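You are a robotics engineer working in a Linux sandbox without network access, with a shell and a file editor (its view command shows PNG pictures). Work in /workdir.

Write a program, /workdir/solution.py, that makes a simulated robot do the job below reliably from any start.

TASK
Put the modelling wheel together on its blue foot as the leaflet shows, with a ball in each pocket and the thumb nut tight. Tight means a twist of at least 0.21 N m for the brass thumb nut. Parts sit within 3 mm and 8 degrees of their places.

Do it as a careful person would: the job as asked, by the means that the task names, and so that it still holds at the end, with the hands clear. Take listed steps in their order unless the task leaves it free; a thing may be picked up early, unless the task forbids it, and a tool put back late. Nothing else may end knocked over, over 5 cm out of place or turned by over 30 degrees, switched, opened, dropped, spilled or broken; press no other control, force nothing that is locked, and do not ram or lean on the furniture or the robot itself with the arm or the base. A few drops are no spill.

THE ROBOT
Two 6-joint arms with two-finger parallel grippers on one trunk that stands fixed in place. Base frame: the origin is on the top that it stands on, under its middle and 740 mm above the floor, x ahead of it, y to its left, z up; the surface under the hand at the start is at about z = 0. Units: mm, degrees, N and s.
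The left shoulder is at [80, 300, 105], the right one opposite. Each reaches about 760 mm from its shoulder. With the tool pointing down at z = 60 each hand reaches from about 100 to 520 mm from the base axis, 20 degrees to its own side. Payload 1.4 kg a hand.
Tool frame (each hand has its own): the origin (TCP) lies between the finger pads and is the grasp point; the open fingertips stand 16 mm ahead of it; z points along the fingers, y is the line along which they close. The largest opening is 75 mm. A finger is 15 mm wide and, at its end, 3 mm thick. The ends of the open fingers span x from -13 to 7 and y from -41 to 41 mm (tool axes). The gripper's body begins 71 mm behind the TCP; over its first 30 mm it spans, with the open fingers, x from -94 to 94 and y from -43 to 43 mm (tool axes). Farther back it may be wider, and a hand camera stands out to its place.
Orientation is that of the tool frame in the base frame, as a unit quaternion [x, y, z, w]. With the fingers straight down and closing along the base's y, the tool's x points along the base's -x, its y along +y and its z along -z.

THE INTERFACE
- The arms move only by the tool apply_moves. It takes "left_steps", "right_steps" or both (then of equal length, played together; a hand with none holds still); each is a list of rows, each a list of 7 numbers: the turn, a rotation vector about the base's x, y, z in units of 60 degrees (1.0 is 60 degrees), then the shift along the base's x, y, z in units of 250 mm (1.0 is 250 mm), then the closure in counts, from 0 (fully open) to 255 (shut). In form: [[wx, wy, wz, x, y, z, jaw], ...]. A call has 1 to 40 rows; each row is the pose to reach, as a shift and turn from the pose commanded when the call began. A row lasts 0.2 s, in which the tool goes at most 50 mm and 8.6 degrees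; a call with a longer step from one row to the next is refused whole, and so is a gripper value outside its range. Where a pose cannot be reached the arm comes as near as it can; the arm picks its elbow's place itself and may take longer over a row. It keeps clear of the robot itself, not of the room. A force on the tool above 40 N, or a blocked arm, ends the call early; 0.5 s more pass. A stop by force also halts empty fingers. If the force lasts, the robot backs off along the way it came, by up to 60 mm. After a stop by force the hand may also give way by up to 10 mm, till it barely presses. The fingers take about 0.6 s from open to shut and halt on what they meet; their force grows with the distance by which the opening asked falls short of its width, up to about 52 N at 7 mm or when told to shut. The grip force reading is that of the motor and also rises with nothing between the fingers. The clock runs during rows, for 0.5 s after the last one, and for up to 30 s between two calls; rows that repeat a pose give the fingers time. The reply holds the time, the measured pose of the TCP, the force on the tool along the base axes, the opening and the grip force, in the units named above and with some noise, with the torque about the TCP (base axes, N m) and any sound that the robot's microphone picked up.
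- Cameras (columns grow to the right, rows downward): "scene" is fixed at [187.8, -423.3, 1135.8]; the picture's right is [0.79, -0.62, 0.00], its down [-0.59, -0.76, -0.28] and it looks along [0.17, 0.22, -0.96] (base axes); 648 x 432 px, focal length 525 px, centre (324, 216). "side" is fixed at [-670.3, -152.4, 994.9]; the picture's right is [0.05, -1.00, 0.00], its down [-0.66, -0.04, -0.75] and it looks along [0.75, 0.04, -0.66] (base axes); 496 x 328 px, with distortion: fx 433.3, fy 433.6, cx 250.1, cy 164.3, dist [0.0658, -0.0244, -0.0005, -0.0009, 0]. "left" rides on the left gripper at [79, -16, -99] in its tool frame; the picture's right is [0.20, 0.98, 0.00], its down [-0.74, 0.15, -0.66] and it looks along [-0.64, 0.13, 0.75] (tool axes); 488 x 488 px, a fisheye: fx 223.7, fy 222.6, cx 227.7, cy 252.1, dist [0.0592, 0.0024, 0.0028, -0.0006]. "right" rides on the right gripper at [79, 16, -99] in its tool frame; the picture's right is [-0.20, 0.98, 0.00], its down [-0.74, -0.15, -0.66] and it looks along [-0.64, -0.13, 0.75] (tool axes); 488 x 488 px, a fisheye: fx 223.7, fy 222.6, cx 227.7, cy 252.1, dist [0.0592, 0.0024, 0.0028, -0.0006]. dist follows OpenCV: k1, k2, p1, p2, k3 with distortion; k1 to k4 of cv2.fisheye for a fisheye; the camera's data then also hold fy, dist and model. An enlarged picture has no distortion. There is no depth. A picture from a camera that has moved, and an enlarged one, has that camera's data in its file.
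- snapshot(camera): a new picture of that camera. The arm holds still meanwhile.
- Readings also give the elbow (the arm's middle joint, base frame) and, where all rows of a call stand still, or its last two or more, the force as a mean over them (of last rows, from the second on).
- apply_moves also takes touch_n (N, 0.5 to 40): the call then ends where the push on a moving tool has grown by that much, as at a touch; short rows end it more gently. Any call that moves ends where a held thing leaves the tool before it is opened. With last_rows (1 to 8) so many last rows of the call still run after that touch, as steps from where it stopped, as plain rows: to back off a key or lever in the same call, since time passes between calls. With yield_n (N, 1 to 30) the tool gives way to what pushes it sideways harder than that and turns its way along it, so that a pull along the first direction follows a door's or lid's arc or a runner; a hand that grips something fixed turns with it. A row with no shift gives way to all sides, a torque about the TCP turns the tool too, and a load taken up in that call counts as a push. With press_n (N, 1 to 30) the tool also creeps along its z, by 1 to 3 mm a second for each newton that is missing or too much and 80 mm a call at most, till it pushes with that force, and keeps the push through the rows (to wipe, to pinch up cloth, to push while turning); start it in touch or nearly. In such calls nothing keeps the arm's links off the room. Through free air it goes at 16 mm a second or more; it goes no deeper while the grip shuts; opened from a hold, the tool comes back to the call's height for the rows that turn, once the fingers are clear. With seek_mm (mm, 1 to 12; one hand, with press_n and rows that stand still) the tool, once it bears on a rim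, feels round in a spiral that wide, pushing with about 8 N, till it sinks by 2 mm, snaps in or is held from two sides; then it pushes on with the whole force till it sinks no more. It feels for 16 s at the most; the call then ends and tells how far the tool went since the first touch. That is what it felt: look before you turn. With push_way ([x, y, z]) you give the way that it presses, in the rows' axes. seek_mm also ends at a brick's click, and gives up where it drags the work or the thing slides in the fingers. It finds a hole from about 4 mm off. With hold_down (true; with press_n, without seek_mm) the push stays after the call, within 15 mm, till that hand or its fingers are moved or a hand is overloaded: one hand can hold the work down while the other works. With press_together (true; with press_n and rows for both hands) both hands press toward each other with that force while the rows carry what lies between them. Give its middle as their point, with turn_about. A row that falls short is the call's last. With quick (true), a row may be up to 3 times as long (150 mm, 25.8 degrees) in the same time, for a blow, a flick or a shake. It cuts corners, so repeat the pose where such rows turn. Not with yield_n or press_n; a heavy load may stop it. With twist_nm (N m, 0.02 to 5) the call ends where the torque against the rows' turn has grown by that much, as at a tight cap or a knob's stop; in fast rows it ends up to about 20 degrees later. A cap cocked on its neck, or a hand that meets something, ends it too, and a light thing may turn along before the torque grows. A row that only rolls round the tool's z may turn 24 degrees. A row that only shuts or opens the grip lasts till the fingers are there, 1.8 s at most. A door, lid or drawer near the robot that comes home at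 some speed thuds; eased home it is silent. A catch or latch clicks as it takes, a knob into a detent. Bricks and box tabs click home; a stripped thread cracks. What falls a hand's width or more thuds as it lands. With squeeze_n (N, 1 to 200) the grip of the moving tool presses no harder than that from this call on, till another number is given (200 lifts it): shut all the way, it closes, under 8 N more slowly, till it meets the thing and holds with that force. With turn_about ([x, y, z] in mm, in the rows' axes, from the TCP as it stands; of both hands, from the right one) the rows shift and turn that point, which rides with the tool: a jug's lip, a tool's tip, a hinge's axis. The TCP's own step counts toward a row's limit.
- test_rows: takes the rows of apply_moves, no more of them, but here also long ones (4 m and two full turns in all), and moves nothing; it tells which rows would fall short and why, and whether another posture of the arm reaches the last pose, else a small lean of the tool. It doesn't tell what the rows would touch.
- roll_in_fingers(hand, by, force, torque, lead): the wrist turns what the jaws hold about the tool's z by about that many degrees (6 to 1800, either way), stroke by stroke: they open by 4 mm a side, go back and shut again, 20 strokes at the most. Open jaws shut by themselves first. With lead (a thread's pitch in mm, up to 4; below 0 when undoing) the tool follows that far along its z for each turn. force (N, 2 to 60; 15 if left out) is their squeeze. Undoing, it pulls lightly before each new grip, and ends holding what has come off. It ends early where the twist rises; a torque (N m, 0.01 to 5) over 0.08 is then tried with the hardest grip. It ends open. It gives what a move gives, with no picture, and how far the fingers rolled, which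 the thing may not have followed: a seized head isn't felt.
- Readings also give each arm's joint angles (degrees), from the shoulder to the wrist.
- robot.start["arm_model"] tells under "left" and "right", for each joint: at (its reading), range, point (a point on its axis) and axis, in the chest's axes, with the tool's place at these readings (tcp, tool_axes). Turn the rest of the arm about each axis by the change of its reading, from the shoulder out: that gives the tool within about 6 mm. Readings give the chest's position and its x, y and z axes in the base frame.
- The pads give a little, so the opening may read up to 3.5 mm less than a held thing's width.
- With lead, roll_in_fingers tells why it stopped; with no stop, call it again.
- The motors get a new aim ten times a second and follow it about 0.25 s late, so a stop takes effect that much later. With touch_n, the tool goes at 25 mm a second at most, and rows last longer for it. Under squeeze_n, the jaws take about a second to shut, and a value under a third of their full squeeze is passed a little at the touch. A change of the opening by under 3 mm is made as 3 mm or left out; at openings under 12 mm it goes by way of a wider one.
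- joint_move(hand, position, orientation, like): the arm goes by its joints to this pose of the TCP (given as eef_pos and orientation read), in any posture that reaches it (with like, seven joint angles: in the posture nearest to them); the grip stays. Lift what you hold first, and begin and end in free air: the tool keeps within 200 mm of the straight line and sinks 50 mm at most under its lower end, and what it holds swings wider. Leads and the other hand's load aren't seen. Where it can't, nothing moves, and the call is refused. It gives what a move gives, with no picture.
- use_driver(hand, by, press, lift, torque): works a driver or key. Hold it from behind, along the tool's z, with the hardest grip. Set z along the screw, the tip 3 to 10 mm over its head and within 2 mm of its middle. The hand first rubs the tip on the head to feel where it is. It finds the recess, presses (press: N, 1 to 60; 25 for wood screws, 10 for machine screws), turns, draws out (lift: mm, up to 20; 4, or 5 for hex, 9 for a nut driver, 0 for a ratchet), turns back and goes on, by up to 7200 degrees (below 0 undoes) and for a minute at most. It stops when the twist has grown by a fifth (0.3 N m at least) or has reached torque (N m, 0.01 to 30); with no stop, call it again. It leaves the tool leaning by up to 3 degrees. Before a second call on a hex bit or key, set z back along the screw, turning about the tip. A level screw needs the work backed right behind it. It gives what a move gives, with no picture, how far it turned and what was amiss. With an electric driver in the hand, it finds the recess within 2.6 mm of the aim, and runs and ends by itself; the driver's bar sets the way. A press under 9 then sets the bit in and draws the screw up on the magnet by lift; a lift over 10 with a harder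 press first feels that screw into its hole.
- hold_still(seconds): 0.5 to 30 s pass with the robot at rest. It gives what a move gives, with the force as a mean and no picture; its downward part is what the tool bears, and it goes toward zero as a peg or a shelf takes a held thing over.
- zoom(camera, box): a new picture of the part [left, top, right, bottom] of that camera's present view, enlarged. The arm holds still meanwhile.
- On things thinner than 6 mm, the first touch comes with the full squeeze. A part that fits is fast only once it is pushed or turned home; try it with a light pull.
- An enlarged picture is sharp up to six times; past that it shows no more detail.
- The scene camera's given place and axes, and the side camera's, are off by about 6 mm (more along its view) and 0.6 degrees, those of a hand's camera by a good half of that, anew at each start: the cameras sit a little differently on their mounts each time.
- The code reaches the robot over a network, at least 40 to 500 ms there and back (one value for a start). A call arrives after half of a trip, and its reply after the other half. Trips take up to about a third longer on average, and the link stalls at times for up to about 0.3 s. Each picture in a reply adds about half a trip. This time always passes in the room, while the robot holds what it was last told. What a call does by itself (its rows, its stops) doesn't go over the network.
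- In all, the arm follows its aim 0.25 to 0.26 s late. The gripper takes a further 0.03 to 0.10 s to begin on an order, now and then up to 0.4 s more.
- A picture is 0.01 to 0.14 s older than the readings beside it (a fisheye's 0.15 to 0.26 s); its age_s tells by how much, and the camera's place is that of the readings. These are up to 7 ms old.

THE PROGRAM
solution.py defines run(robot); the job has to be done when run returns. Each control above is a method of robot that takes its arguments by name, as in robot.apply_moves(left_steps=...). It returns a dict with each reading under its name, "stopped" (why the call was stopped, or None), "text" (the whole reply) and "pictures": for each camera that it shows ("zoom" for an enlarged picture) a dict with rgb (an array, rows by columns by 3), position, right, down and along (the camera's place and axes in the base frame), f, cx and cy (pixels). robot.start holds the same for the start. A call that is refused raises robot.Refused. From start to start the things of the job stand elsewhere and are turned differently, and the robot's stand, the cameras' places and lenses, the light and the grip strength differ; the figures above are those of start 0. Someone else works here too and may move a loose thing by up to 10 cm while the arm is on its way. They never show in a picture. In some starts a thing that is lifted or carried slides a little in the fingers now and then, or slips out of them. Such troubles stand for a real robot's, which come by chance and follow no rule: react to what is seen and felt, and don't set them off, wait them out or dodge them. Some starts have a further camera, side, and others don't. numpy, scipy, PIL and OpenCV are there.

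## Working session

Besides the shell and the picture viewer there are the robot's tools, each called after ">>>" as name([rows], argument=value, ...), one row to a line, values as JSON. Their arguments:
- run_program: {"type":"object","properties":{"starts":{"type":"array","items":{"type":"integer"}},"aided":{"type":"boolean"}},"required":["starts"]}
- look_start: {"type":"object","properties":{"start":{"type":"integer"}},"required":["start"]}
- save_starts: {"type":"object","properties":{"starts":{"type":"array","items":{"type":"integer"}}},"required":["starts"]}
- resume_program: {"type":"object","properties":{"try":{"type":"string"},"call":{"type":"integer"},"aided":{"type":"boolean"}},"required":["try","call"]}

Start 0 reads:
clock: 0.0
left_eef_pos: [309.2, 297.2, 131.0]
left_orientation: [-0.002, 1.0, -0.002, 0.004]
left_force: [-0.1, 0.3, 0.5]
left_wrist_torque: [-0.04, -0.02, -0.01]
left_opening: 74.9
left_gripper_force: 0.1
left_joint angles: [0.3, 4.1, 0.0, 98.9, 76.5, 89.8, 0.6]
left_elbow: [99.1, 300.0, 367.9]
right_eef_pos: [398.8, -297.6, 131.2]
right_orientation: [-0.004, 1.0, 0.003, 0.002]
right_force: [-0.8, 0.3, -0.5]
right_wrist_torque: [-0.02, -0.01, -0.01]
right_opening: 74.9
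right_gripper_force: 0.0
right_joint angles: [0.2, 24.9, 0.0, 72.7, 82.2, 89.6, -0.2]
right_elbow: [191.1, -299.0, 345.1]
chest position: [0.0, 0.0, 105.1]
chest axes: [[1.0, 0.0, 0.0], [0.0, 1.0, 0.0], [0.0, 0.0, 1.0]]
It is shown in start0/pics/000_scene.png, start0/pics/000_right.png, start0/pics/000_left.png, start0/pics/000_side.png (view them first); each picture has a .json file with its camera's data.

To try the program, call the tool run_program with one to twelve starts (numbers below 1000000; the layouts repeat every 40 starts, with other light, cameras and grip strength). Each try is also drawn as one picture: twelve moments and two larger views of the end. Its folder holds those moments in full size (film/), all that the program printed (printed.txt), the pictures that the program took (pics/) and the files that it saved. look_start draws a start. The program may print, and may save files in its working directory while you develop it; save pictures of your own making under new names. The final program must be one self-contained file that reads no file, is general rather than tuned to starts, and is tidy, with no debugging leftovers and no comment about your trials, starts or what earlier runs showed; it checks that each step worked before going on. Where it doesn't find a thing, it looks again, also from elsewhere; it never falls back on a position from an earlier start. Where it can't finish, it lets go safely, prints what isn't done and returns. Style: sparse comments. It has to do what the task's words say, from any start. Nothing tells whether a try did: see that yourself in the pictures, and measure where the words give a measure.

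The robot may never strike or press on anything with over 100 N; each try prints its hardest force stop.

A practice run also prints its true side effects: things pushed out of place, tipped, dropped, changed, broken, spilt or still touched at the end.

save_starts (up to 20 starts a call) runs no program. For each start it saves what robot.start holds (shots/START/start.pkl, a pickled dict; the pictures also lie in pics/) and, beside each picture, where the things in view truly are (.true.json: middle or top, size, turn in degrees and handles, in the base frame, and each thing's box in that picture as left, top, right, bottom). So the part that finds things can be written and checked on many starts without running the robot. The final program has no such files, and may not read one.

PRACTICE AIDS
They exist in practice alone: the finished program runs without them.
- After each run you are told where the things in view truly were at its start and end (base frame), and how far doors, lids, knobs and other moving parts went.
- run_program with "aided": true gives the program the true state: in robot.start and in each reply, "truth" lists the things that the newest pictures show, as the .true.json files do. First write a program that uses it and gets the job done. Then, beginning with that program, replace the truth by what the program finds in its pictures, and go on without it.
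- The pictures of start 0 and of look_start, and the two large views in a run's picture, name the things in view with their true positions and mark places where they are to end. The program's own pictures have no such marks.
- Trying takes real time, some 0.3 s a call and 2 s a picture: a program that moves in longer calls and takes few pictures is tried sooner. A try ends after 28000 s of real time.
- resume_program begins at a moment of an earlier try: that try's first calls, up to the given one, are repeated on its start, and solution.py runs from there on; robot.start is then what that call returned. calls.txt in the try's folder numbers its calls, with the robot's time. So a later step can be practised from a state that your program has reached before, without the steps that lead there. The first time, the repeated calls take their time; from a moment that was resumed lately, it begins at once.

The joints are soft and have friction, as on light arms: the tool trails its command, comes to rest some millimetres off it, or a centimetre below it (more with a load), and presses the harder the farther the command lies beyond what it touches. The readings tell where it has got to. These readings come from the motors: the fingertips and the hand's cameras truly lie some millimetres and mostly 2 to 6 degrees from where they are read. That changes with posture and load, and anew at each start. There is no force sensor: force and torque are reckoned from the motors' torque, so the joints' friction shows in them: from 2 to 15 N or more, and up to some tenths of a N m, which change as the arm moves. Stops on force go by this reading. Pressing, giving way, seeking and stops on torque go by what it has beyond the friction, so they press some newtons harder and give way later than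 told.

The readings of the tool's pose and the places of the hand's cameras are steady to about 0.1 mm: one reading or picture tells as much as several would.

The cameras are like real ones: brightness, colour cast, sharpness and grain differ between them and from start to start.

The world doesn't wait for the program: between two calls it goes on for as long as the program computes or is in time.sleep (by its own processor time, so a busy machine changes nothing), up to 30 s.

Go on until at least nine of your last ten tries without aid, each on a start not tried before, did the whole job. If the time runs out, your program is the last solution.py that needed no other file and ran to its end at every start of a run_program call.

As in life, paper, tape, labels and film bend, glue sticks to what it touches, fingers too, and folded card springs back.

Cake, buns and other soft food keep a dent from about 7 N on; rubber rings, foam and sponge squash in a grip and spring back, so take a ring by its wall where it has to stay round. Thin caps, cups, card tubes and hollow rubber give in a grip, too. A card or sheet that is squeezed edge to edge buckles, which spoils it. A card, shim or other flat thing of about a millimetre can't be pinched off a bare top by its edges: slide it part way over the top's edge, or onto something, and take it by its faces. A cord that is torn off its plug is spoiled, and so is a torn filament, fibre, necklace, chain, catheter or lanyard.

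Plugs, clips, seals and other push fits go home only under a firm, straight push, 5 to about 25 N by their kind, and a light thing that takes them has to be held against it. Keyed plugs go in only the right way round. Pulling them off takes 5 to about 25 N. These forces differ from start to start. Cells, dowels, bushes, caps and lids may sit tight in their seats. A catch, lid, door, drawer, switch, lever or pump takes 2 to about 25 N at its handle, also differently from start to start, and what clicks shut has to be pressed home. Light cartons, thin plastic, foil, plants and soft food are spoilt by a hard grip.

```bash
cd /workdir; ls -laR . | head -50; for f in start0/pics/*.json; do echo $f; cat $f; echo; done; nproc; free -g; python3 -c "import cv2, scipy, numpy; print(cv2.__version__, scipy.__version__, numpy.__version__)"
```

```text
.:
total 16
drwxr-xr-x  4 agent agent 4096 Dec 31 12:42 .
drwxr-xr-x 22 root  root  4096 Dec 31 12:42 ..
drwxr-xr-x  2 agent agent 4096 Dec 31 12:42 pics
drwxr-xr-x  3 agent agent 4096 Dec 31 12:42 start0

./pics:
total 8
drwxr-xr-x 2 agent agent 4096 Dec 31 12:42 .
drwxr-xr-x 4 agent agent 4096 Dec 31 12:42 ..

./start0:
total 12
drwxr-xr-x 3 agent agent 4096 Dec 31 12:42 .
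drwxr-xr-x 4 agent agent 4096 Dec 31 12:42 ..
drwxr-xr-x 2 agent agent 4096 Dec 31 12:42 pics

./start0/pics:
total 1292
drwxr-xr-x 2 agent agent   4096 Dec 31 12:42 .
drwxr-xr-x 3 agent agent   4096 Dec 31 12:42 ..
-rw-r--r-- 1 agent agent    272 Jan  1  1970 000_left.json
-rw-r--r-- 1 agent agent 378927 Jan  1  1970 000_left.png
-rw-r--r-- 1 agent agent    272 Jan  1  1970 000_right.json
-rw-r--r-- 1 agent agent 279018 Jan  1  1970 000_right.png
-rw-r--r-- 1 agent agent    195 Jan  1  1970 000_scene.json
-rw-r--r-- 1 agent agent 375713 Jan  1  1970 000_scene.png
-rw-r--r-- 1 agent agent    277 Jan  1  1970 000_side.json
-rw-r--r-- 1 agent agent 256871 Jan  1  1970 000_side.png
start0/pics/000_left.json
{"position": [228.6, 281.3, 229.3], "right": [-0.2057, 0.9786, -0.0065], "down": [0.7318, 0.1583, 0.6628], "along": [0.6497, 0.1316, -0.7487], "f": 223.7, "cx": 227.7, "cy": 252.1, "fy": 222.6, "dist": [0.0592, 0.0024, 0.0028, -0.0006], "model": "fisheye", "age_s": 0.207}
start0/pics/000_right.json
{"position": [319.3, -283.2, 229.6], "right": [0.1964, 0.9805, 0.0063], "down": [0.737, -0.1519, 0.6585], "along": [0.6467, -0.1246, -0.7525], "f": 223.7, "cx": 227.7, "cy": 252.1, "fy": 222.6, "dist": [0.0592, 0.0024, 0.0028, -0.0006], "model": "fisheye", "age_s": 0.185}
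start0/pics/000_scene.json
{"position": [187.8, -423.3, 1135.8], "right": [0.786, -0.6182, 0.0], "down": [-0.5941, -0.7553, -0.2767], "along": [0.1711, 0.2175, -0.9609], "f": 525.4, "cx": 324.0, "cy": 216.0, "age_s": 0.06}
start0/pics/000_side.json
{"position": [-670.3, -152.4, 994.9], "right": [0.0546, -0.9985, 0.0], "down": [-0.6632, -0.0363, -0.7476], "along": [0.7465, 0.0408, -0.6642], "f": 433.3, "cx": 250.1, "cy": 164.3, "fy": 433.6, "dist": [0.0658, -0.0244, -0.0005, -0.0009, 0], "model": "radial", "age_s": 0.069}
2
               total        used        free      shared  buff/cache   available
Mem:               3           0           3           0           0           3
Swap:              0           0           0
4.12.0 1.16.1 2.3.5
```

View /workdir/start0/pics/000_scene.png

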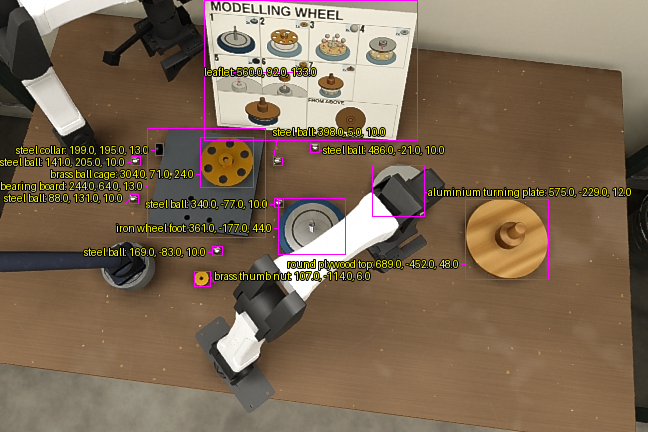

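View /workdir/start0/pics/000_right.png

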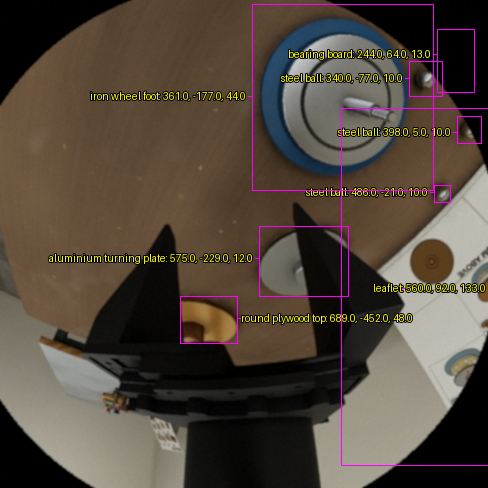

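View /workdir/start0/pics/000_left.png

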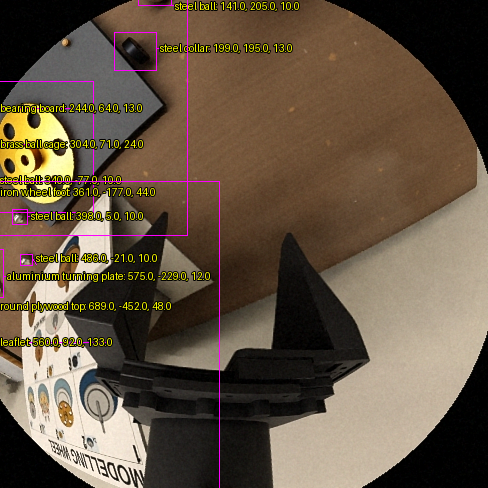

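View /workdir/start0/pics/000_side.png

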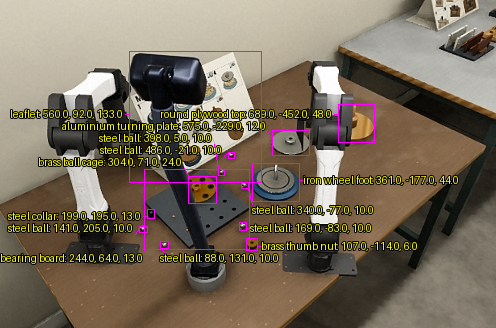

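>>> save_starts(starts=[0,1,2,3,4,5,6,7,8,9,10,11,12,13,14,15,16,17,18,19])

```text
shots/0: start.pkl, pics/000_scene.true.json, pics/000_right.true.json, pics/000_left.true.json, pics/000_side.true.json
shots/1: start.pkl, pics/000_scene.true.json, pics/000_right.true.json, pics/000_left.true.json, pics/000_side.true.json
shots/2: start.pkl, pics/000_scene.true.json, pics/000_right.true.json, pics/000_left.true.json, pics/000_side.true.json
shots/3: start.pkl, pics/000_scene.true.json, pics/000_right.true.json, pics/000_left.true.json, pics/000_side.true.json
shots/4: start.pkl, pics/000_scene.true.json, pics/000_right.true.json, pics/000_left.true.json, pics/000_side.true.json
shots/5: start.pkl, pics/000_scene.true.json, pics/000_right.true.json, pics/000_left.true.json, pics/000_side.true.json
shots/6: start.pkl, pics/000_scene.true.json, pics/000_right.true.json, pics/000_left.true.json, pics/000_side.true.json
shots/7: start.pkl, pics/000_scene.true.json, pics/000_right.true.json, pics/000_left.true.json, pics/000_side.true.json
shots/8: start.pkl, pics/000_scene.true.json, pics/000_right.true.json, pics/000_left.true.json, pics/000_side.true.json
shots/9: start.pkl, pics/000_scene.true.json, pics/000_right.true.json, pics/000_left.true.json, pics/000_side.true.json
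shots/10: start.pkl, pics/000_scene.true.json, pics/000_right.true.json, pics/000_left.true.json, pics/000_side.true.json
shots/11: start.pkl, pics/000_scene.true.json, pics/000_right.true.json, pics/000_left.true.json, pics/000_side.true.json
shots/12: start.pkl, pics/000_scene.true.json, pics/000_right.true.json, pics/000_left.true.json, pics/000_side.true.json
shots/13: start.pkl, pics/000_scene.true.json, pics/000_right.true.json, pics/000_left.true.json, pics/000_side.true.json
shots/14: start.pkl, pics/000_scene.true.json, pics/000_right.true.json, pics/000_left.true.json, pics/000_side.true.json
shots/15: start.pkl, pics/000_scene.true.json, pics/000_right.true.json, pics/000_left.true.json, pics/000_side.true.json
shots/16: start.pkl, pics/000_scene.true.json, pics/000_right.true.json, pics/000_left.true.json, pics/000_side.true.json
shots/17: start.pkl, pics/000_scene.true.json, pics/000_right.true.json, pics/000_left.true.json, pics/000_side.true.json
shots/18: start.pkl, pics/000_scene.true.json, pics/000_right.true.json, pics/000_left.true.json, pics/000_side.true.json
shots/19: start.pkl, pics/000_scene.true.json, pics/000_right.true.json, pics/000_left.true.json, pics/000_side.true.json
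```

```bash
cd /workdir; cat > solution.py <<'EOF'
import numpy as np, pickle
from PIL import Image
def run(robot):
    s = robot.start
    print({k:v for k,v in s.items() if k!='pictures'})
    print([a for a in dir(robot) if not a.startswith('_')])
    boxes = [[200,0,420,145],[205,10,310,62],[305,10,415,70],[205,55,310,100],[300,55,415,105],[210,92,315,140],[300,92,405,140],[140,120,270,240],[270,190,355,262],[455,190,555,285],[180,240,230,295],[120,135,175,175]]
    for b in boxes:
        r = robot.zoom(camera='scene', box=b)
        p = r['pictures']['zoom']
        print({k:v for k,v in p.items() if k!='rgb'}, p['rgb'].shape)
    print({k:v for k,v in r.items() if k!='pictures'})
EOF
```

```text
(no output)
```

>>> run_program(starts=[0], aided=true)

```text
start 0: the program ran to its end; ended at 3 s after 12 calls; force stops 0; side effects: none; picture: runs/002_start0/film.png
truly, at the start (base frame, mm): brass ball cage middle [304.0, 71.0, 24.0], turned -45.0 degrees; steel ball middle [340.0, -77.0, 10.0], turned 160.0 degrees; steel ball middle [169.0, -83.0, 10.0], turned 144.0 degrees; steel ball middle [486.0, -21.0, 10.0], turned -29.0 degrees; steel ball middle [398.0, 5.0, 10.0], turned -108.0 degrees; steel ball middle [88.0, 131.0, 10.0], turned -120.0 degrees; steel ball middle [141.0, 205.0, 10.0], turned 101.0 degrees; aluminium turning plate middle [575.0, -229.0, 12.0], turned -78.0 degrees; steel collar middle [199.0, 195.0, 13.0], turned -134.0 degrees; round plywood top middle [689.0, -452.0, 48.0], turned 169.0 degrees; brass thumb nut middle [107.0, -114.0, 6.0], turned -71.0 degrees; iron wheel foot middle [361.0, -177.0, 44.0], turned -45.0 degrees; bearing board middle [244.0, 64.0, 13.0], turned -45.0 degrees; leaflet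 middle [560.0, 92.0, 133.0], turned -43.0 degrees
truly, at the end (base frame, mm): brass ball cage middle [304.0, 71.0, 24.0], turned -45.0 degrees; steel ball middle [340.0, -77.0, 10.0], turned 160.0 degrees; steel ball middle [169.0, -83.0, 10.0], turned 144.0 degrees; steel ball middle [486.0, -21.0, 10.0], turned -29.0 degrees; steel ball middle [398.0, 5.0, 10.0], turned -108.0 degrees; steel ball middle [88.0, 131.0, 10.0], turned -120.0 degrees; steel ball middle [141.0, 205.0, 10.0], turned 101.0 degrees; aluminium turning plate middle [575.0, -229.0, 12.0], turned -78.0 degrees; steel collar middle [199.0, 195.0, 13.0], turned -134.0 degrees; round plywood top middle [689.0, -452.0, 48.0], turned 169.0 degrees; brass thumb nut middle [107.0, -114.0, 6.0], turned -71.0 degrees; iron wheel foot middle [361.0, -177.0, 44.0], turned -45.0 degrees; bearing board middle [244.0, 64.0, 13.0], turned -45.0 degrees; leaflet middle [560.0, 92.0, 133.0], turned -43.0 degrees
y([-0.5941, -0.7553, -0.2767]), 'along': array([ 0.1711,  0.2175, -0.9609]), 'f': 4126.7, 'cx': 1258.7, 'cy': -188.5, 'age_s': 0.046} (432, 648, 3)
{'position': array([ 187.8, -423.3, 1135.8]), 'right': array([ 0.786 , -0.6182,  0.    ]), 'down': array([-0.5941, -0.7553, -0.2767]), 'along': array([ 0.1711,  0.2175, -0.9609]), 'f': 5674.2, 'cx': 2230.2, 'cy': 874.8, 'age_s': 0.097} (432, 648, 3)
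{'stopped': None, 'text': '10.80 times; it has an f, cx and cy of its own', '10.80 times; it has an f, cx and cy of its own': '', 'truth': [{'name': 'brass ball cage', 'centre': [304.0, 71.0, 24.0], 'size': [117.0, 117.0, 19.0], 'yaw': -45.0, 'tilt': 0, 'foot_top_z': [14.0, 33.0]}, {'name': 'steel ball', 'centre': [340.0, -77.0, 10.0], 'size': [20.0, 20.0, 20.0], 'yaw': 160.0, 'tilt': 150, 'foot_top_z': [-5.0, 25.0]}, {'name': 'steel ball', 'centre': [169.0, -83.0, 10.0], 'size': [20.0, 20.0, 20.0], 'yaw': 144.0, 'tilt': 0, 'foot_top_z': [0.0, 20.0]}, {'name': 'steel ball', 'centre': [486.0, -21.0, 10.0], 'size': [20.0, 20.0, 20.0], 'yaw': -29.0, 'tilt': 0, 'foot_top_z': [0.0, 20.0]}, {'name': 'steel ball', 'centre': [398.0, 5.0, 10.0], 'size': [20.0, 20.0, 20.0], 'yaw': -108.0, 'tilt': 0, 'foot_top_z': [0.0, 20.0]}, {'name': 'steel ball', 'centre': [88.0, 131.0, 10.0], 'size': [20.0, 20.0, 20.0], 'yaw': -120.0, 'tilt': 0, 'foot_top_z': [0.0, 20.0]}, {'name': 'steel ball', 'centre': [141.0, 205.0, 10.0], 'size': [20.0, 20.0, 20.0], 'yaw': 101.0, 'tilt': 0, 'foot_top_z': [0.0, 20.0]}, {'name': 'aluminium turning plate', 'centre': [575.0, -229.0, 12.0], 'size': [136.0, 136.0, 24.0], 'yaw': -78.0, 'tilt': 0, 'foot_top_z': [0.0, 24.0]}, {'name': 'steel collar', 'centre': [199.0, 195.0, 13.0], 'size': [28.0, 28.0, 9.0], 'yaw': -134.0, 'tilt': 90, 'foot_top_z': [-5.0, 31.0]}, {'name': 'round plywood top', 'centre': [689.0, -452.0, 48.0], 'size': [180.0, 180.0, 95.0], 'yaw': 169.0, 'tilt': 0, 'foot_top_z': [0.0, 95.0]}, {'name': 'brass thumb nut', 'centre': [107.0, -114.0, 6.0], 'size': [31.0, 31.0, 12.0], 'yaw': -71.0, 'tilt': 0, 'foot_top_z': [0.0, 12.0]}, {'name': 'iron wheel foot', 'centre': [361.0, -177.0, 44.0], 'size': [156.0, 156.0, 88.0], 'yaw': -45.0, 'tilt': 0, 'foot_top_z':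 [0.0, 88.0]}, {'name': 'bearing board', 'centre': [244.0, 64.0, 13.0], 'size': [225.0, 235.0, 26.0], 'yaw': -45.0, 'tilt': 0, 'foot_top_z': [0.0, 26.0]}, {'name': 'leaflet', 'centre': [560.0, 92.0, 133.0], 'size': [420.0, 193.0, 265.0], 'yaw': -43.0, 'tilt': 0, 'foot_top_z': [0.0, 265.0]}]}
```

```bash
cd /workdir; ls -R runs | head -60; head -c 7000 runs/002_start0/printed.txt; cat runs/002_start0/calls.txt; cat shots/0/pics/000_scene.true.json
```

```text
runs:
002_start0

runs/002_start0:
calls.txt
film
film.png
pics
printed.txt
solution.py

runs/002_start0/film:
00_0s.png
01_0s.png
02_0s.png
03_0s.png
04_0s.png
05_0s.png
06_3s.png
07_3s.png
08_3s.png
09_3s.png
10_3s.png
11_3s.png

runs/002_start0/pics:
000_left.json
000_left.png
000_right.json
000_right.png
000_scene.json
000_scene.png
000_side.json
000_side.png
001_zoom.json
001_zoom.png
002_zoom.json
002_zoom.png
003_zoom.json
003_zoom.png
004_zoom.json
004_zoom.png
005_zoom.json
005_zoom.png
006_zoom.json
006_zoom.png
007_zoom.json
007_zoom.png
008_zoom.json
008_zoom.png
009_zoom.json
009_zoom.png
010_zoom.json
010_zoom.png
011_zoom.json
011_zoom.png
012_zoom.json
012_zoom.png
{'stopped': None, 'text': 'clock: 0.0\nleft_eef_pos: [309.2, 297.2, 131.0]\nleft_orientation: [-0.002, 1.0, -0.002, 0.004]\nleft_force: [-0.1, 0.3, 0.5]\nleft_wrist_torque: [-0.04, -0.02, -0.01]\nleft_opening: 74.9\nleft_gripper_force: 0.1\nleft_joint angles: [0.3, 4.1, 0.0, 98.9, 76.5, 89.8, 0.6]\nleft_elbow: [99.1, 300.0, 367.9]\nright_eef_pos: [398.8, -297.6, 131.2]\nright_orientation: [-0.004, 1.0, 0.003, 0.002]\nright_force: [-0.8, 0.3, -0.5]\nright_wrist_torque: [-0.02, -0.01, -0.01]\nright_opening: 74.9\nright_gripper_force: 0.0\nright_joint angles: [0.2, 24.9, 0.0, 72.7, 82.2, 89.6, -0.2]\nright_elbow: [191.1, -299.0, 345.1]\nchest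 position: [0.0, 0.0, 105.1]\nchest axes: [[1.0, 0.0, 0.0], [0.0, 1.0, 0.0], [0.0, 0.0, 1.0]]', 'clock': 0.0, 'left_eef_pos': [309.2, 297.2, 131.0], 'left_orientation': [-0.002, 1.0, -0.002, 0.004], 'left_force': [-0.1, 0.3, 0.5], 'left_wrist_torque': [-0.04, -0.02, -0.01], 'left_opening': 74.9, 'left_gripper_force': 0.1, 'left_joint angles': [0.3, 4.1, 0.0, 98.9, 76.5, 89.8, 0.6], 'left_elbow': [99.1, 300.0, 367.9], 'right_eef_pos': [398.8, -297.6, 131.2], 'right_orientation': [-0.004, 1.0, 0.003, 0.002], 'right_force': [-0.8, 0.3, -0.5], 'right_wrist_torque': [-0.02, -0.01, -0.01], 'right_opening': 74.9, 'right_gripper_force': 0.0, 'right_joint angles': [0.2, 24.9, 0.0, 72.7, 82.2, 89.6, -0.2], 'right_elbow': [191.1, -299.0, 345.1], 'chest position': [0.0, 0.0, 105.1], 'chest axes': [[1.0, 0.0, 0.0], [0.0, 1.0, 0.0], [0.0, 0.0, 1.0]], 'truth': [{'name': 'brass ball cage', 'centre': [304.0, 71.0, 24.0], 'size': [117.0, 117.0, 19.0], 'yaw': -45.0, 'tilt': 0, 'foot_top_z': [14.0, 33.0]}, {'name': 'steel ball', 'centre': [340.0, -77.0, 10.0], 'size': [20.0, 20.0, 20.0], 'yaw': 160.0, 'tilt': 150, 'foot_top_z': [-5.0, 25.0]}, {'name': 'steel ball', 'centre': [169.0, -83.0, 10.0], 'size': [20.0, 20.0, 20.0], 'yaw': 144.0, 'tilt': 0, 'foot_top_z': [0.0, 20.0]}, {'name': 'steel ball', 'centre': [486.0, -21.0, 10.0], 'size': [20.0, 20.0, 20.0], 'yaw': -29.0, 'tilt': 0, 'foot_top_z': [0.0, 20.0]}, {'name': 'steel ball', 'centre': [398.0, 5.0, 10.0], 'size': [20.0, 20.0, 20.0], 'yaw': -108.0, 'tilt': 0, 'foot_top_z': [0.0, 20.0]}, {'name': 'steel ball', 'centre': [88.0, 131.0, 10.0], 'size': [20.0, 20.0, 20.0], 'yaw': -120.0, 'tilt': 0, 'foot_top_z': [0.0, 20.0]}, {'name': 'steel ball', 'centre': [141.0, 205.0, 10.0], 'size': [20.0, 20.0, 20.0], 'yaw': 101.0, 'tilt': 0, 'foot_top_z':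 [0.0, 20.0]}, {'name': 'aluminium turning plate', 'centre': [575.0, -229.0, 12.0], 'size': [136.0, 136.0, 24.0], 'yaw': -78.0, 'tilt': 0, 'foot_top_z': [0.0, 24.0]}, {'name': 'steel collar', 'centre': [199.0, 195.0, 13.0], 'size': [28.0, 28.0, 9.0], 'yaw': -134.0, 'tilt': 90, 'foot_top_z': [-5.0, 31.0]}, {'name': 'round plywood top', 'centre': [689.0, -452.0, 48.0], 'size': [180.0, 180.0, 95.0], 'yaw': 169.0, 'tilt': 0, 'foot_top_z': [0.0, 95.0]}, {'name': 'brass thumb nut', 'centre': [107.0, -114.0, 6.0], 'size': [31.0, 31.0, 12.0], 'yaw': -71.0, 'tilt': 0, 'foot_top_z': [0.0, 12.0]}, {'name': 'iron wheel foot', 'centre': [361.0, -177.0, 44.0], 'size': [156.0, 156.0, 88.0], 'yaw': -45.0, 'tilt': 0, 'foot_top_z': [0.0, 88.0]}, {'name': 'bearing board', 'centre': [244.0, 64.0, 13.0], 'size': [225.0, 235.0, 26.0], 'yaw': -45.0, 'tilt': 0, 'foot_top_z': [0.0, 26.0]}, {'name': 'leaflet', 'centre': [560.0, 92.0, 133.0], 'size': [420.0, 193.0, 265.0], 'yaw': -43.0, 'tilt': 0, 'foot_top_z': [0.0, 265.0]}], 'arm_model': {'left': {'at': [0.34, 4.09, 0.0, 98.88, 76.5, 89.79, 0.59], 'range': [[-148.0, 173.0], [-88.0, 118.0], [0.0, 0.0], [2.0, 175.0], [-88.0, 88.0], [2.0, 178.0], [-118.0, 118.0]], 'point': [[60.0, 300.0, -40.9], [80.0, 299.9, 0.0], [80.0, 299.9, 0.0], [98.8, 299.7, 263.4], [351.1, 298.2, 266.8], [391.2, 298.0, 193.2], [352.1, 298.1, 157.5]], 'axis': [[0.0, 0.0, -1.0], [0.006, 1.0, 0.0], [0.0, 0.0, 0.0], [0.006, 1.0, 0.0], [0.006, 1.0, 0.0], [0.9999, -0.006, 0.0092], [-0.0091, 0.0038, 1.0]], 'slides': [False, False, False, False, False, False, False], 'tcp': [309.3, 297.4, 26.1], 'tool_axes': [[-1.0, -0.0043, -0.0091], [-0.0042, 1.0, -0.0038], [0.0091, -0.0038, -1.0]]}, 'right': {'at': [0.25, 24.89, 0.0, 72.72, 82.19, 89.62, -0.22], 'range': [[-148.0, 173.0], [-88.0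, 118.0], [0.0, 0.0], [2.0, 175.0], [-88.0, 88.0], [2.0, 178.0], [-118.0, 118.0]], 'point': [[60.0, -300.0, -40.9], [80.0, -299.9, 0.0], [80.0, -299.9, 0.0], [191.1, -299.4, 239.5], [441.9, -298.3, 266.5], [481.6, -298.2, 192.7], [442.3, -298.1, 157.2]], 'axis': [[0.0, 0.0, 1.0], [-0.0043, 1.0, 0.0], [0.0, 0.0, 0.0], [-0.0043, 1.0, 0.0], [-0.0043, 1.0, 0.0], [-1.0, -0.0043, -0.0034], [0.0034, 0.0066, -1.0]], 'slides': [False, False, False, False, False, False, False], 'tcp': [398.7, -297.6, 26.1], 'tool_axes': [[-1.0, -0.0082, -0.0034], [-0.0082, 0.9999, 0.0066], [0.0034, 0.0066, -1.0]]}}}
['Refused', 'start']
{'position': array([ 187.8, -423.3, 1135.8]), 'right': array([ 0.786 , -0.6182,  0.    ]), 'down': array([-0.5941, -0.7553, -0.2767]), 'along': array([ 0.1711,  0.2175, -0.9609]), 'f': 1547.5, 'cx': 365.2, 'cy': 636.2, 'age_s': 0.094} (432, 648, 3)
{'position': array([ 187.8, -423.3, 1135.8]), 'right': array([ 0.786 , -0.6182,  0.    ]), 'down': array([-0.5941, -0.7553, -0.2767]), 'along': array([ 0.1711,  0.2175, -0.9609]), 'f': 3242.4, 'cx': 734.4, 'cy': 1326.9, 'age_s': 0.068} (432, 648, 3)
{'position': array([ 187.8, -423.3, 1135.8]), 'right': array([ 0.786 , -0.6182,  0.    ]), 'down': array([-0.5941, -0.7553, -0.2767]), 'along': array([ 0.1711,  0.2175, -0.9609]), 'f': 3095.0, 'cx': 111.9, 'cy': 1252.8, 'age_s': 0.043} (432, 648, 3)
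{'position': array([ 187.8, -423.3, 1135.8]), 'right': array([ 0.786 , -0.6182,  0.    ]), 'down': array([-0.5941, -0.7553, -0.2767]), 'along': array([ 0.1711,  0.2175, -0.9609]), 'f': 3242.4, 'cx': 734.4, 'cy': 1070.7, 'age_s': 0.093} (432, 648, 3)
{'position': array([ 187.8, -423.3, 1135.8]), 'right': array([ 0.786 , -0.6182,  0.    ]), 'down': array([-0.5941, -0.7553, -0.2767]), 'along': array([ 0.1711,  0.2175, -0.9609]), 'f': 2960.4, 'cx': 135.2, 'cy': 982.3, 'age_s': 0.058} (432, 648, 3)
{'position': array([ 187.8, -423.3, 1135.8]), 'right': array([ 0.786 , -0.6182,  0.    ]), 'down': array([-0.5941, -0.7553, -0.2767]), 'along': array([ 0.1711,  0.2175, -0.9609]), 'f': 3242.4, 'cx': 703.5, 'cy': 833.1, 'age_s': 0.052} (432, 648, 3)
{'position': array([ 187.8, -423.3, 1135.8]), 'right': array([ 0.786 , -0.6182,  0.    ]), 'down': array([-0.5941, -0.7553, -0.2767]), 'along': array([ 0.1711,  0.2175, -0.9609]), 'f': 3242.4, 'cx': 148.1, 'cy': 833.1, 'age_s': 0.083} (432, 648, 3)
{'position': array([ 187.8, -423.3, 1135.8]), 'right': array([ 0.786 , -0.6182,  0.    ]), 'down': array([-0.5941, -0.7553, -0.2767]), 'along': array([ 0.1711,  0.2175, -0.9609]), 'f': 1891.4, 'cx': 752.4, 'cy': 345.6, 'age_s': 0.067} (432, 648, 3)
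{'position': array([ 187.8, -423.3, 1135.8]), 'right': array([ 0.786 , -0.6182,  0.    ]), 'down': array([-0.5941, -0.7553, -0.2767]),1 0.1 s zoom
2 0.3 s zoom
3 0.6 s zoom
4 0.8 s zoom
5 1.1 s zoom
6 1.3 s zoom
7 1.6 s zoom
8 1.8 s zoom
9 2.0 s zoom
10 2.3 s zoom
11 2.5 s zoom
12 2.8 s zoom
{"time_s": 0.0, "things": [{"name": "brass ball cage", "centre": [304.0, 71.0, 24.0], "size": [117.0, 117.0, 19.0], "yaw": -45.0, "tilt": 0, "foot_top_z": [14.0, 33.0], "box": [200, 137, 253, 187]}, {"name": "steel ball", "centre": [340.0, -77.0, 10.0], "size": [20.0, 20.0, 20.0], "yaw": 160.0, "tilt": 150, "foot_top_z": [-5.0, 25.0], "box": [274, 198, 283, 207]}, {"name": "steel ball", "centre": [169.0, -83.0, 10.0], "size": [20.0, 20.0, 20.0], "yaw": 144.0, "tilt": 0, "foot_top_z": [0.0, 20.0], "box": [212, 246, 222, 255]}, {"name": "steel ball", "centre": [486.0, -21.0, 10.0], "size": [20.0, 20.0, 20.0], "yaw": -29.0, "tilt": 0, "foot_top_z": [0.0, 20.0], "box": [310, 143, 319, 152]}, {"name": "steel ball", "centre": [398.0, 5.0, 10.0], "size": [20.0, 20.0, 20.0], "yaw": -108.0, "tilt": 0, "foot_top_z": [0.0, 20.0], "box": [273, 157, 282, 165]}, {"name": "steel ball", "centre": [88.0, 131.0, 10.0], "size": [20.0, 20.0, 20.0], "yaw": -120.0, "tilt": 0, "foot_top_z": [0.0, 20.0], "box": [129, 194, 138, 203]}, {"name": "steel ball", "centre": [141.0, 205.0, 10.0], "size": [20.0, 20.0, 20.0], "yaw": 101.0, "tilt": 0, "foot_top_z": [0.0, 20.0], "box": [131, 156, 140, 165]}, {"name": "aluminium turning plate", "centre": [575.0, -229.0, 12.0], "size": [136.0, 136.0, 24.0], "yaw": -78.0, "tilt": 0, "foot_top_z": [0.0, 24.0], "box": [372, 165, 424, 216]}, {"name": "steel collar", "centre": [199.0, 195.0, 13.0], "size": [28.0, 28.0, 9.0], "yaw": -134.0, "tilt": 90, "foot_top_z": [-5.0, 31.0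], "box": [155, 143, 163, 155]}, {"name": "round plywood top", "centre": [689.0, -452.0, 48.0], "size": [180.0, 180.0, 95.0], "yaw": 169.0, "tilt": 0, "foot_top_z": [0.0, 95.0], "box": [465, 199, 548, 279]}, {"name": "brass thumb nut", "centre": [107.0, -114.0, 6.0], "size": [31.0, 31.0, 12.0], "yaw": -71.0, "tilt": 0, "foot_top_z": [0.0, 12.0], "box": [194, 271, 210, 286]}, {"name": "iron wheel foot", "centre": [361.0, -177.0, 44.0], "size": [156.0, 156.0, 88.0], "yaw": -45.0, "tilt": 0, "foot_top_z": [0.0, 88.0], "box": [278, 198, 345, 254]}, {"name": "bearing board", "centre": [244.0, 64.0, 13.0], "size": [225.0, 235.0, 26.0], "yaw": -45.0, "tilt": 0, "foot_top_z": [0.0, 26.0], "box": [147, 128, 265, 237]}, {"name": "leaflet", "centre": [560.0, 92.0, 133.0], "size": [420.0, 193.0, 265.0], "yaw": -43.0, "tilt": 0, "foot_top_z": [0.0, 265.0], "box": [204, 0, 417, 140]}]}
```

View /workdir/runs/002_start0/film.png

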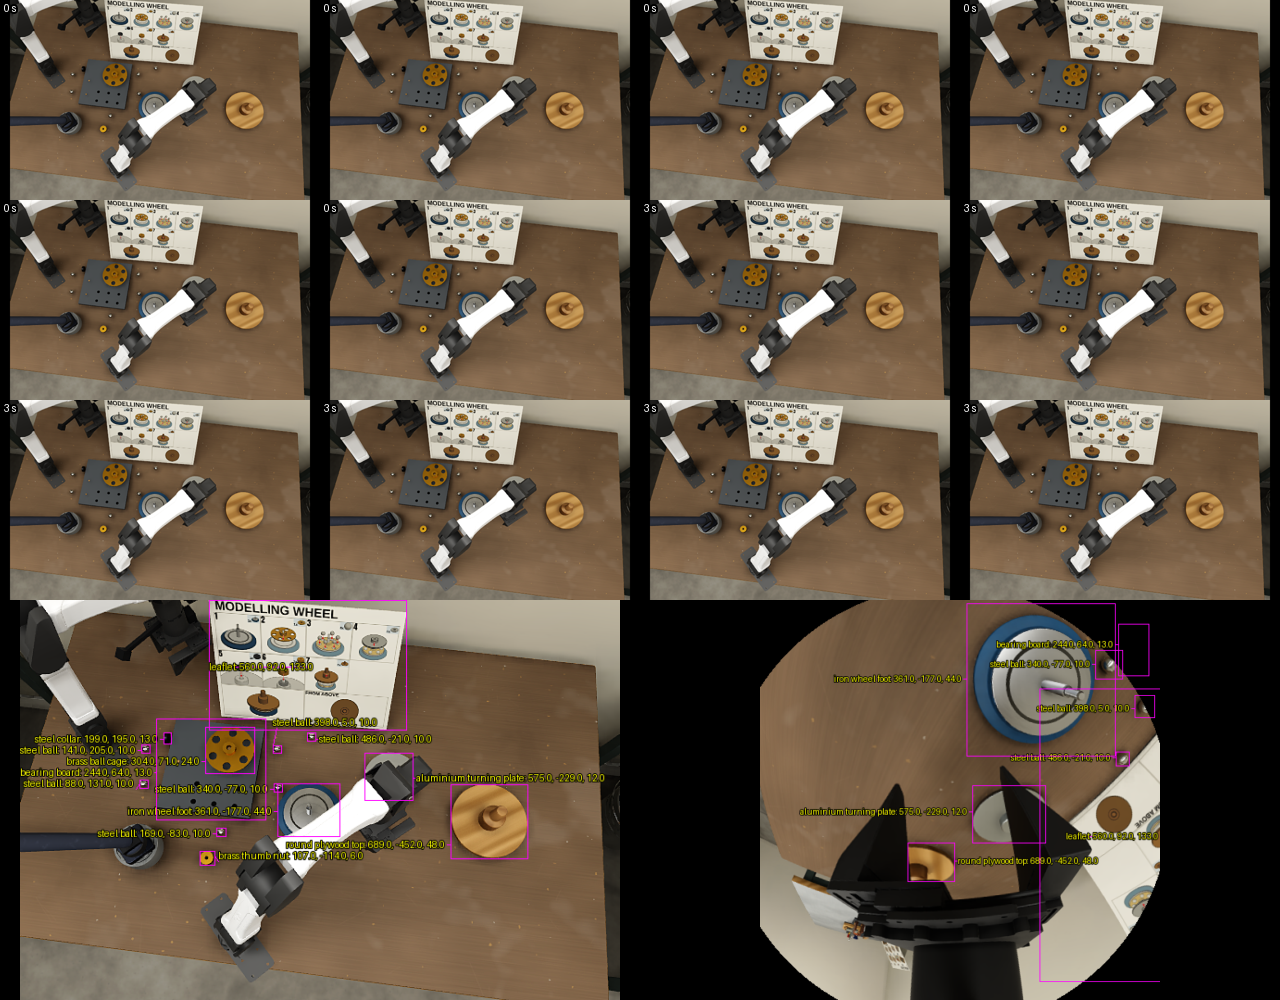

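```bash
cd /workdir; mkdir -p tmp; cat > mont.py <<'EOF'
import sys
from PIL import Image, ImageDraw
def mont(files, out, cols=2, scale=1.0, label=True):
    ims=[Image.open(f).convert('RGB') if isinstance(f,str) else Image.fromarray(f) for f in files]
    w=max(i.width for i in ims); h=max(i.height for i in ims)
    w=int(w*scale); h=int(h*scale)
    rows=(len(ims)+cols-1)//cols
    M=Image.new('RGB',(w*cols,h*rows))
    for k,i in enumerate(ims):
        j=i.resize((int(i.width*scale),int(i.height*scale)),Image.LANCZOS)
        if label and isinstance(files[k],str): ImageDraw.Draw(j).text((3,3),'/'.join(files[k].split('/')[-3:]),fill=(255,255,0))
        M.paste(j,((k%cols)*w,(k//cols)*h))
    M.save(out)
if __name__=='__main__':
    mont(sys.argv[4:],sys.argv[1],int(sys.argv[2]),float(sys.argv[3]))
EOF
P=runs/002_start0/pics
python3 mont.py tmp/a.png 2 1 $P/00[2-7]_zoom.png
python3 mont.py tmp/b.png 2 1 $P/001_zoom.png $P/00[89]_zoom.png $P/01[012]_zoom.png
```

```text
(no output)
```

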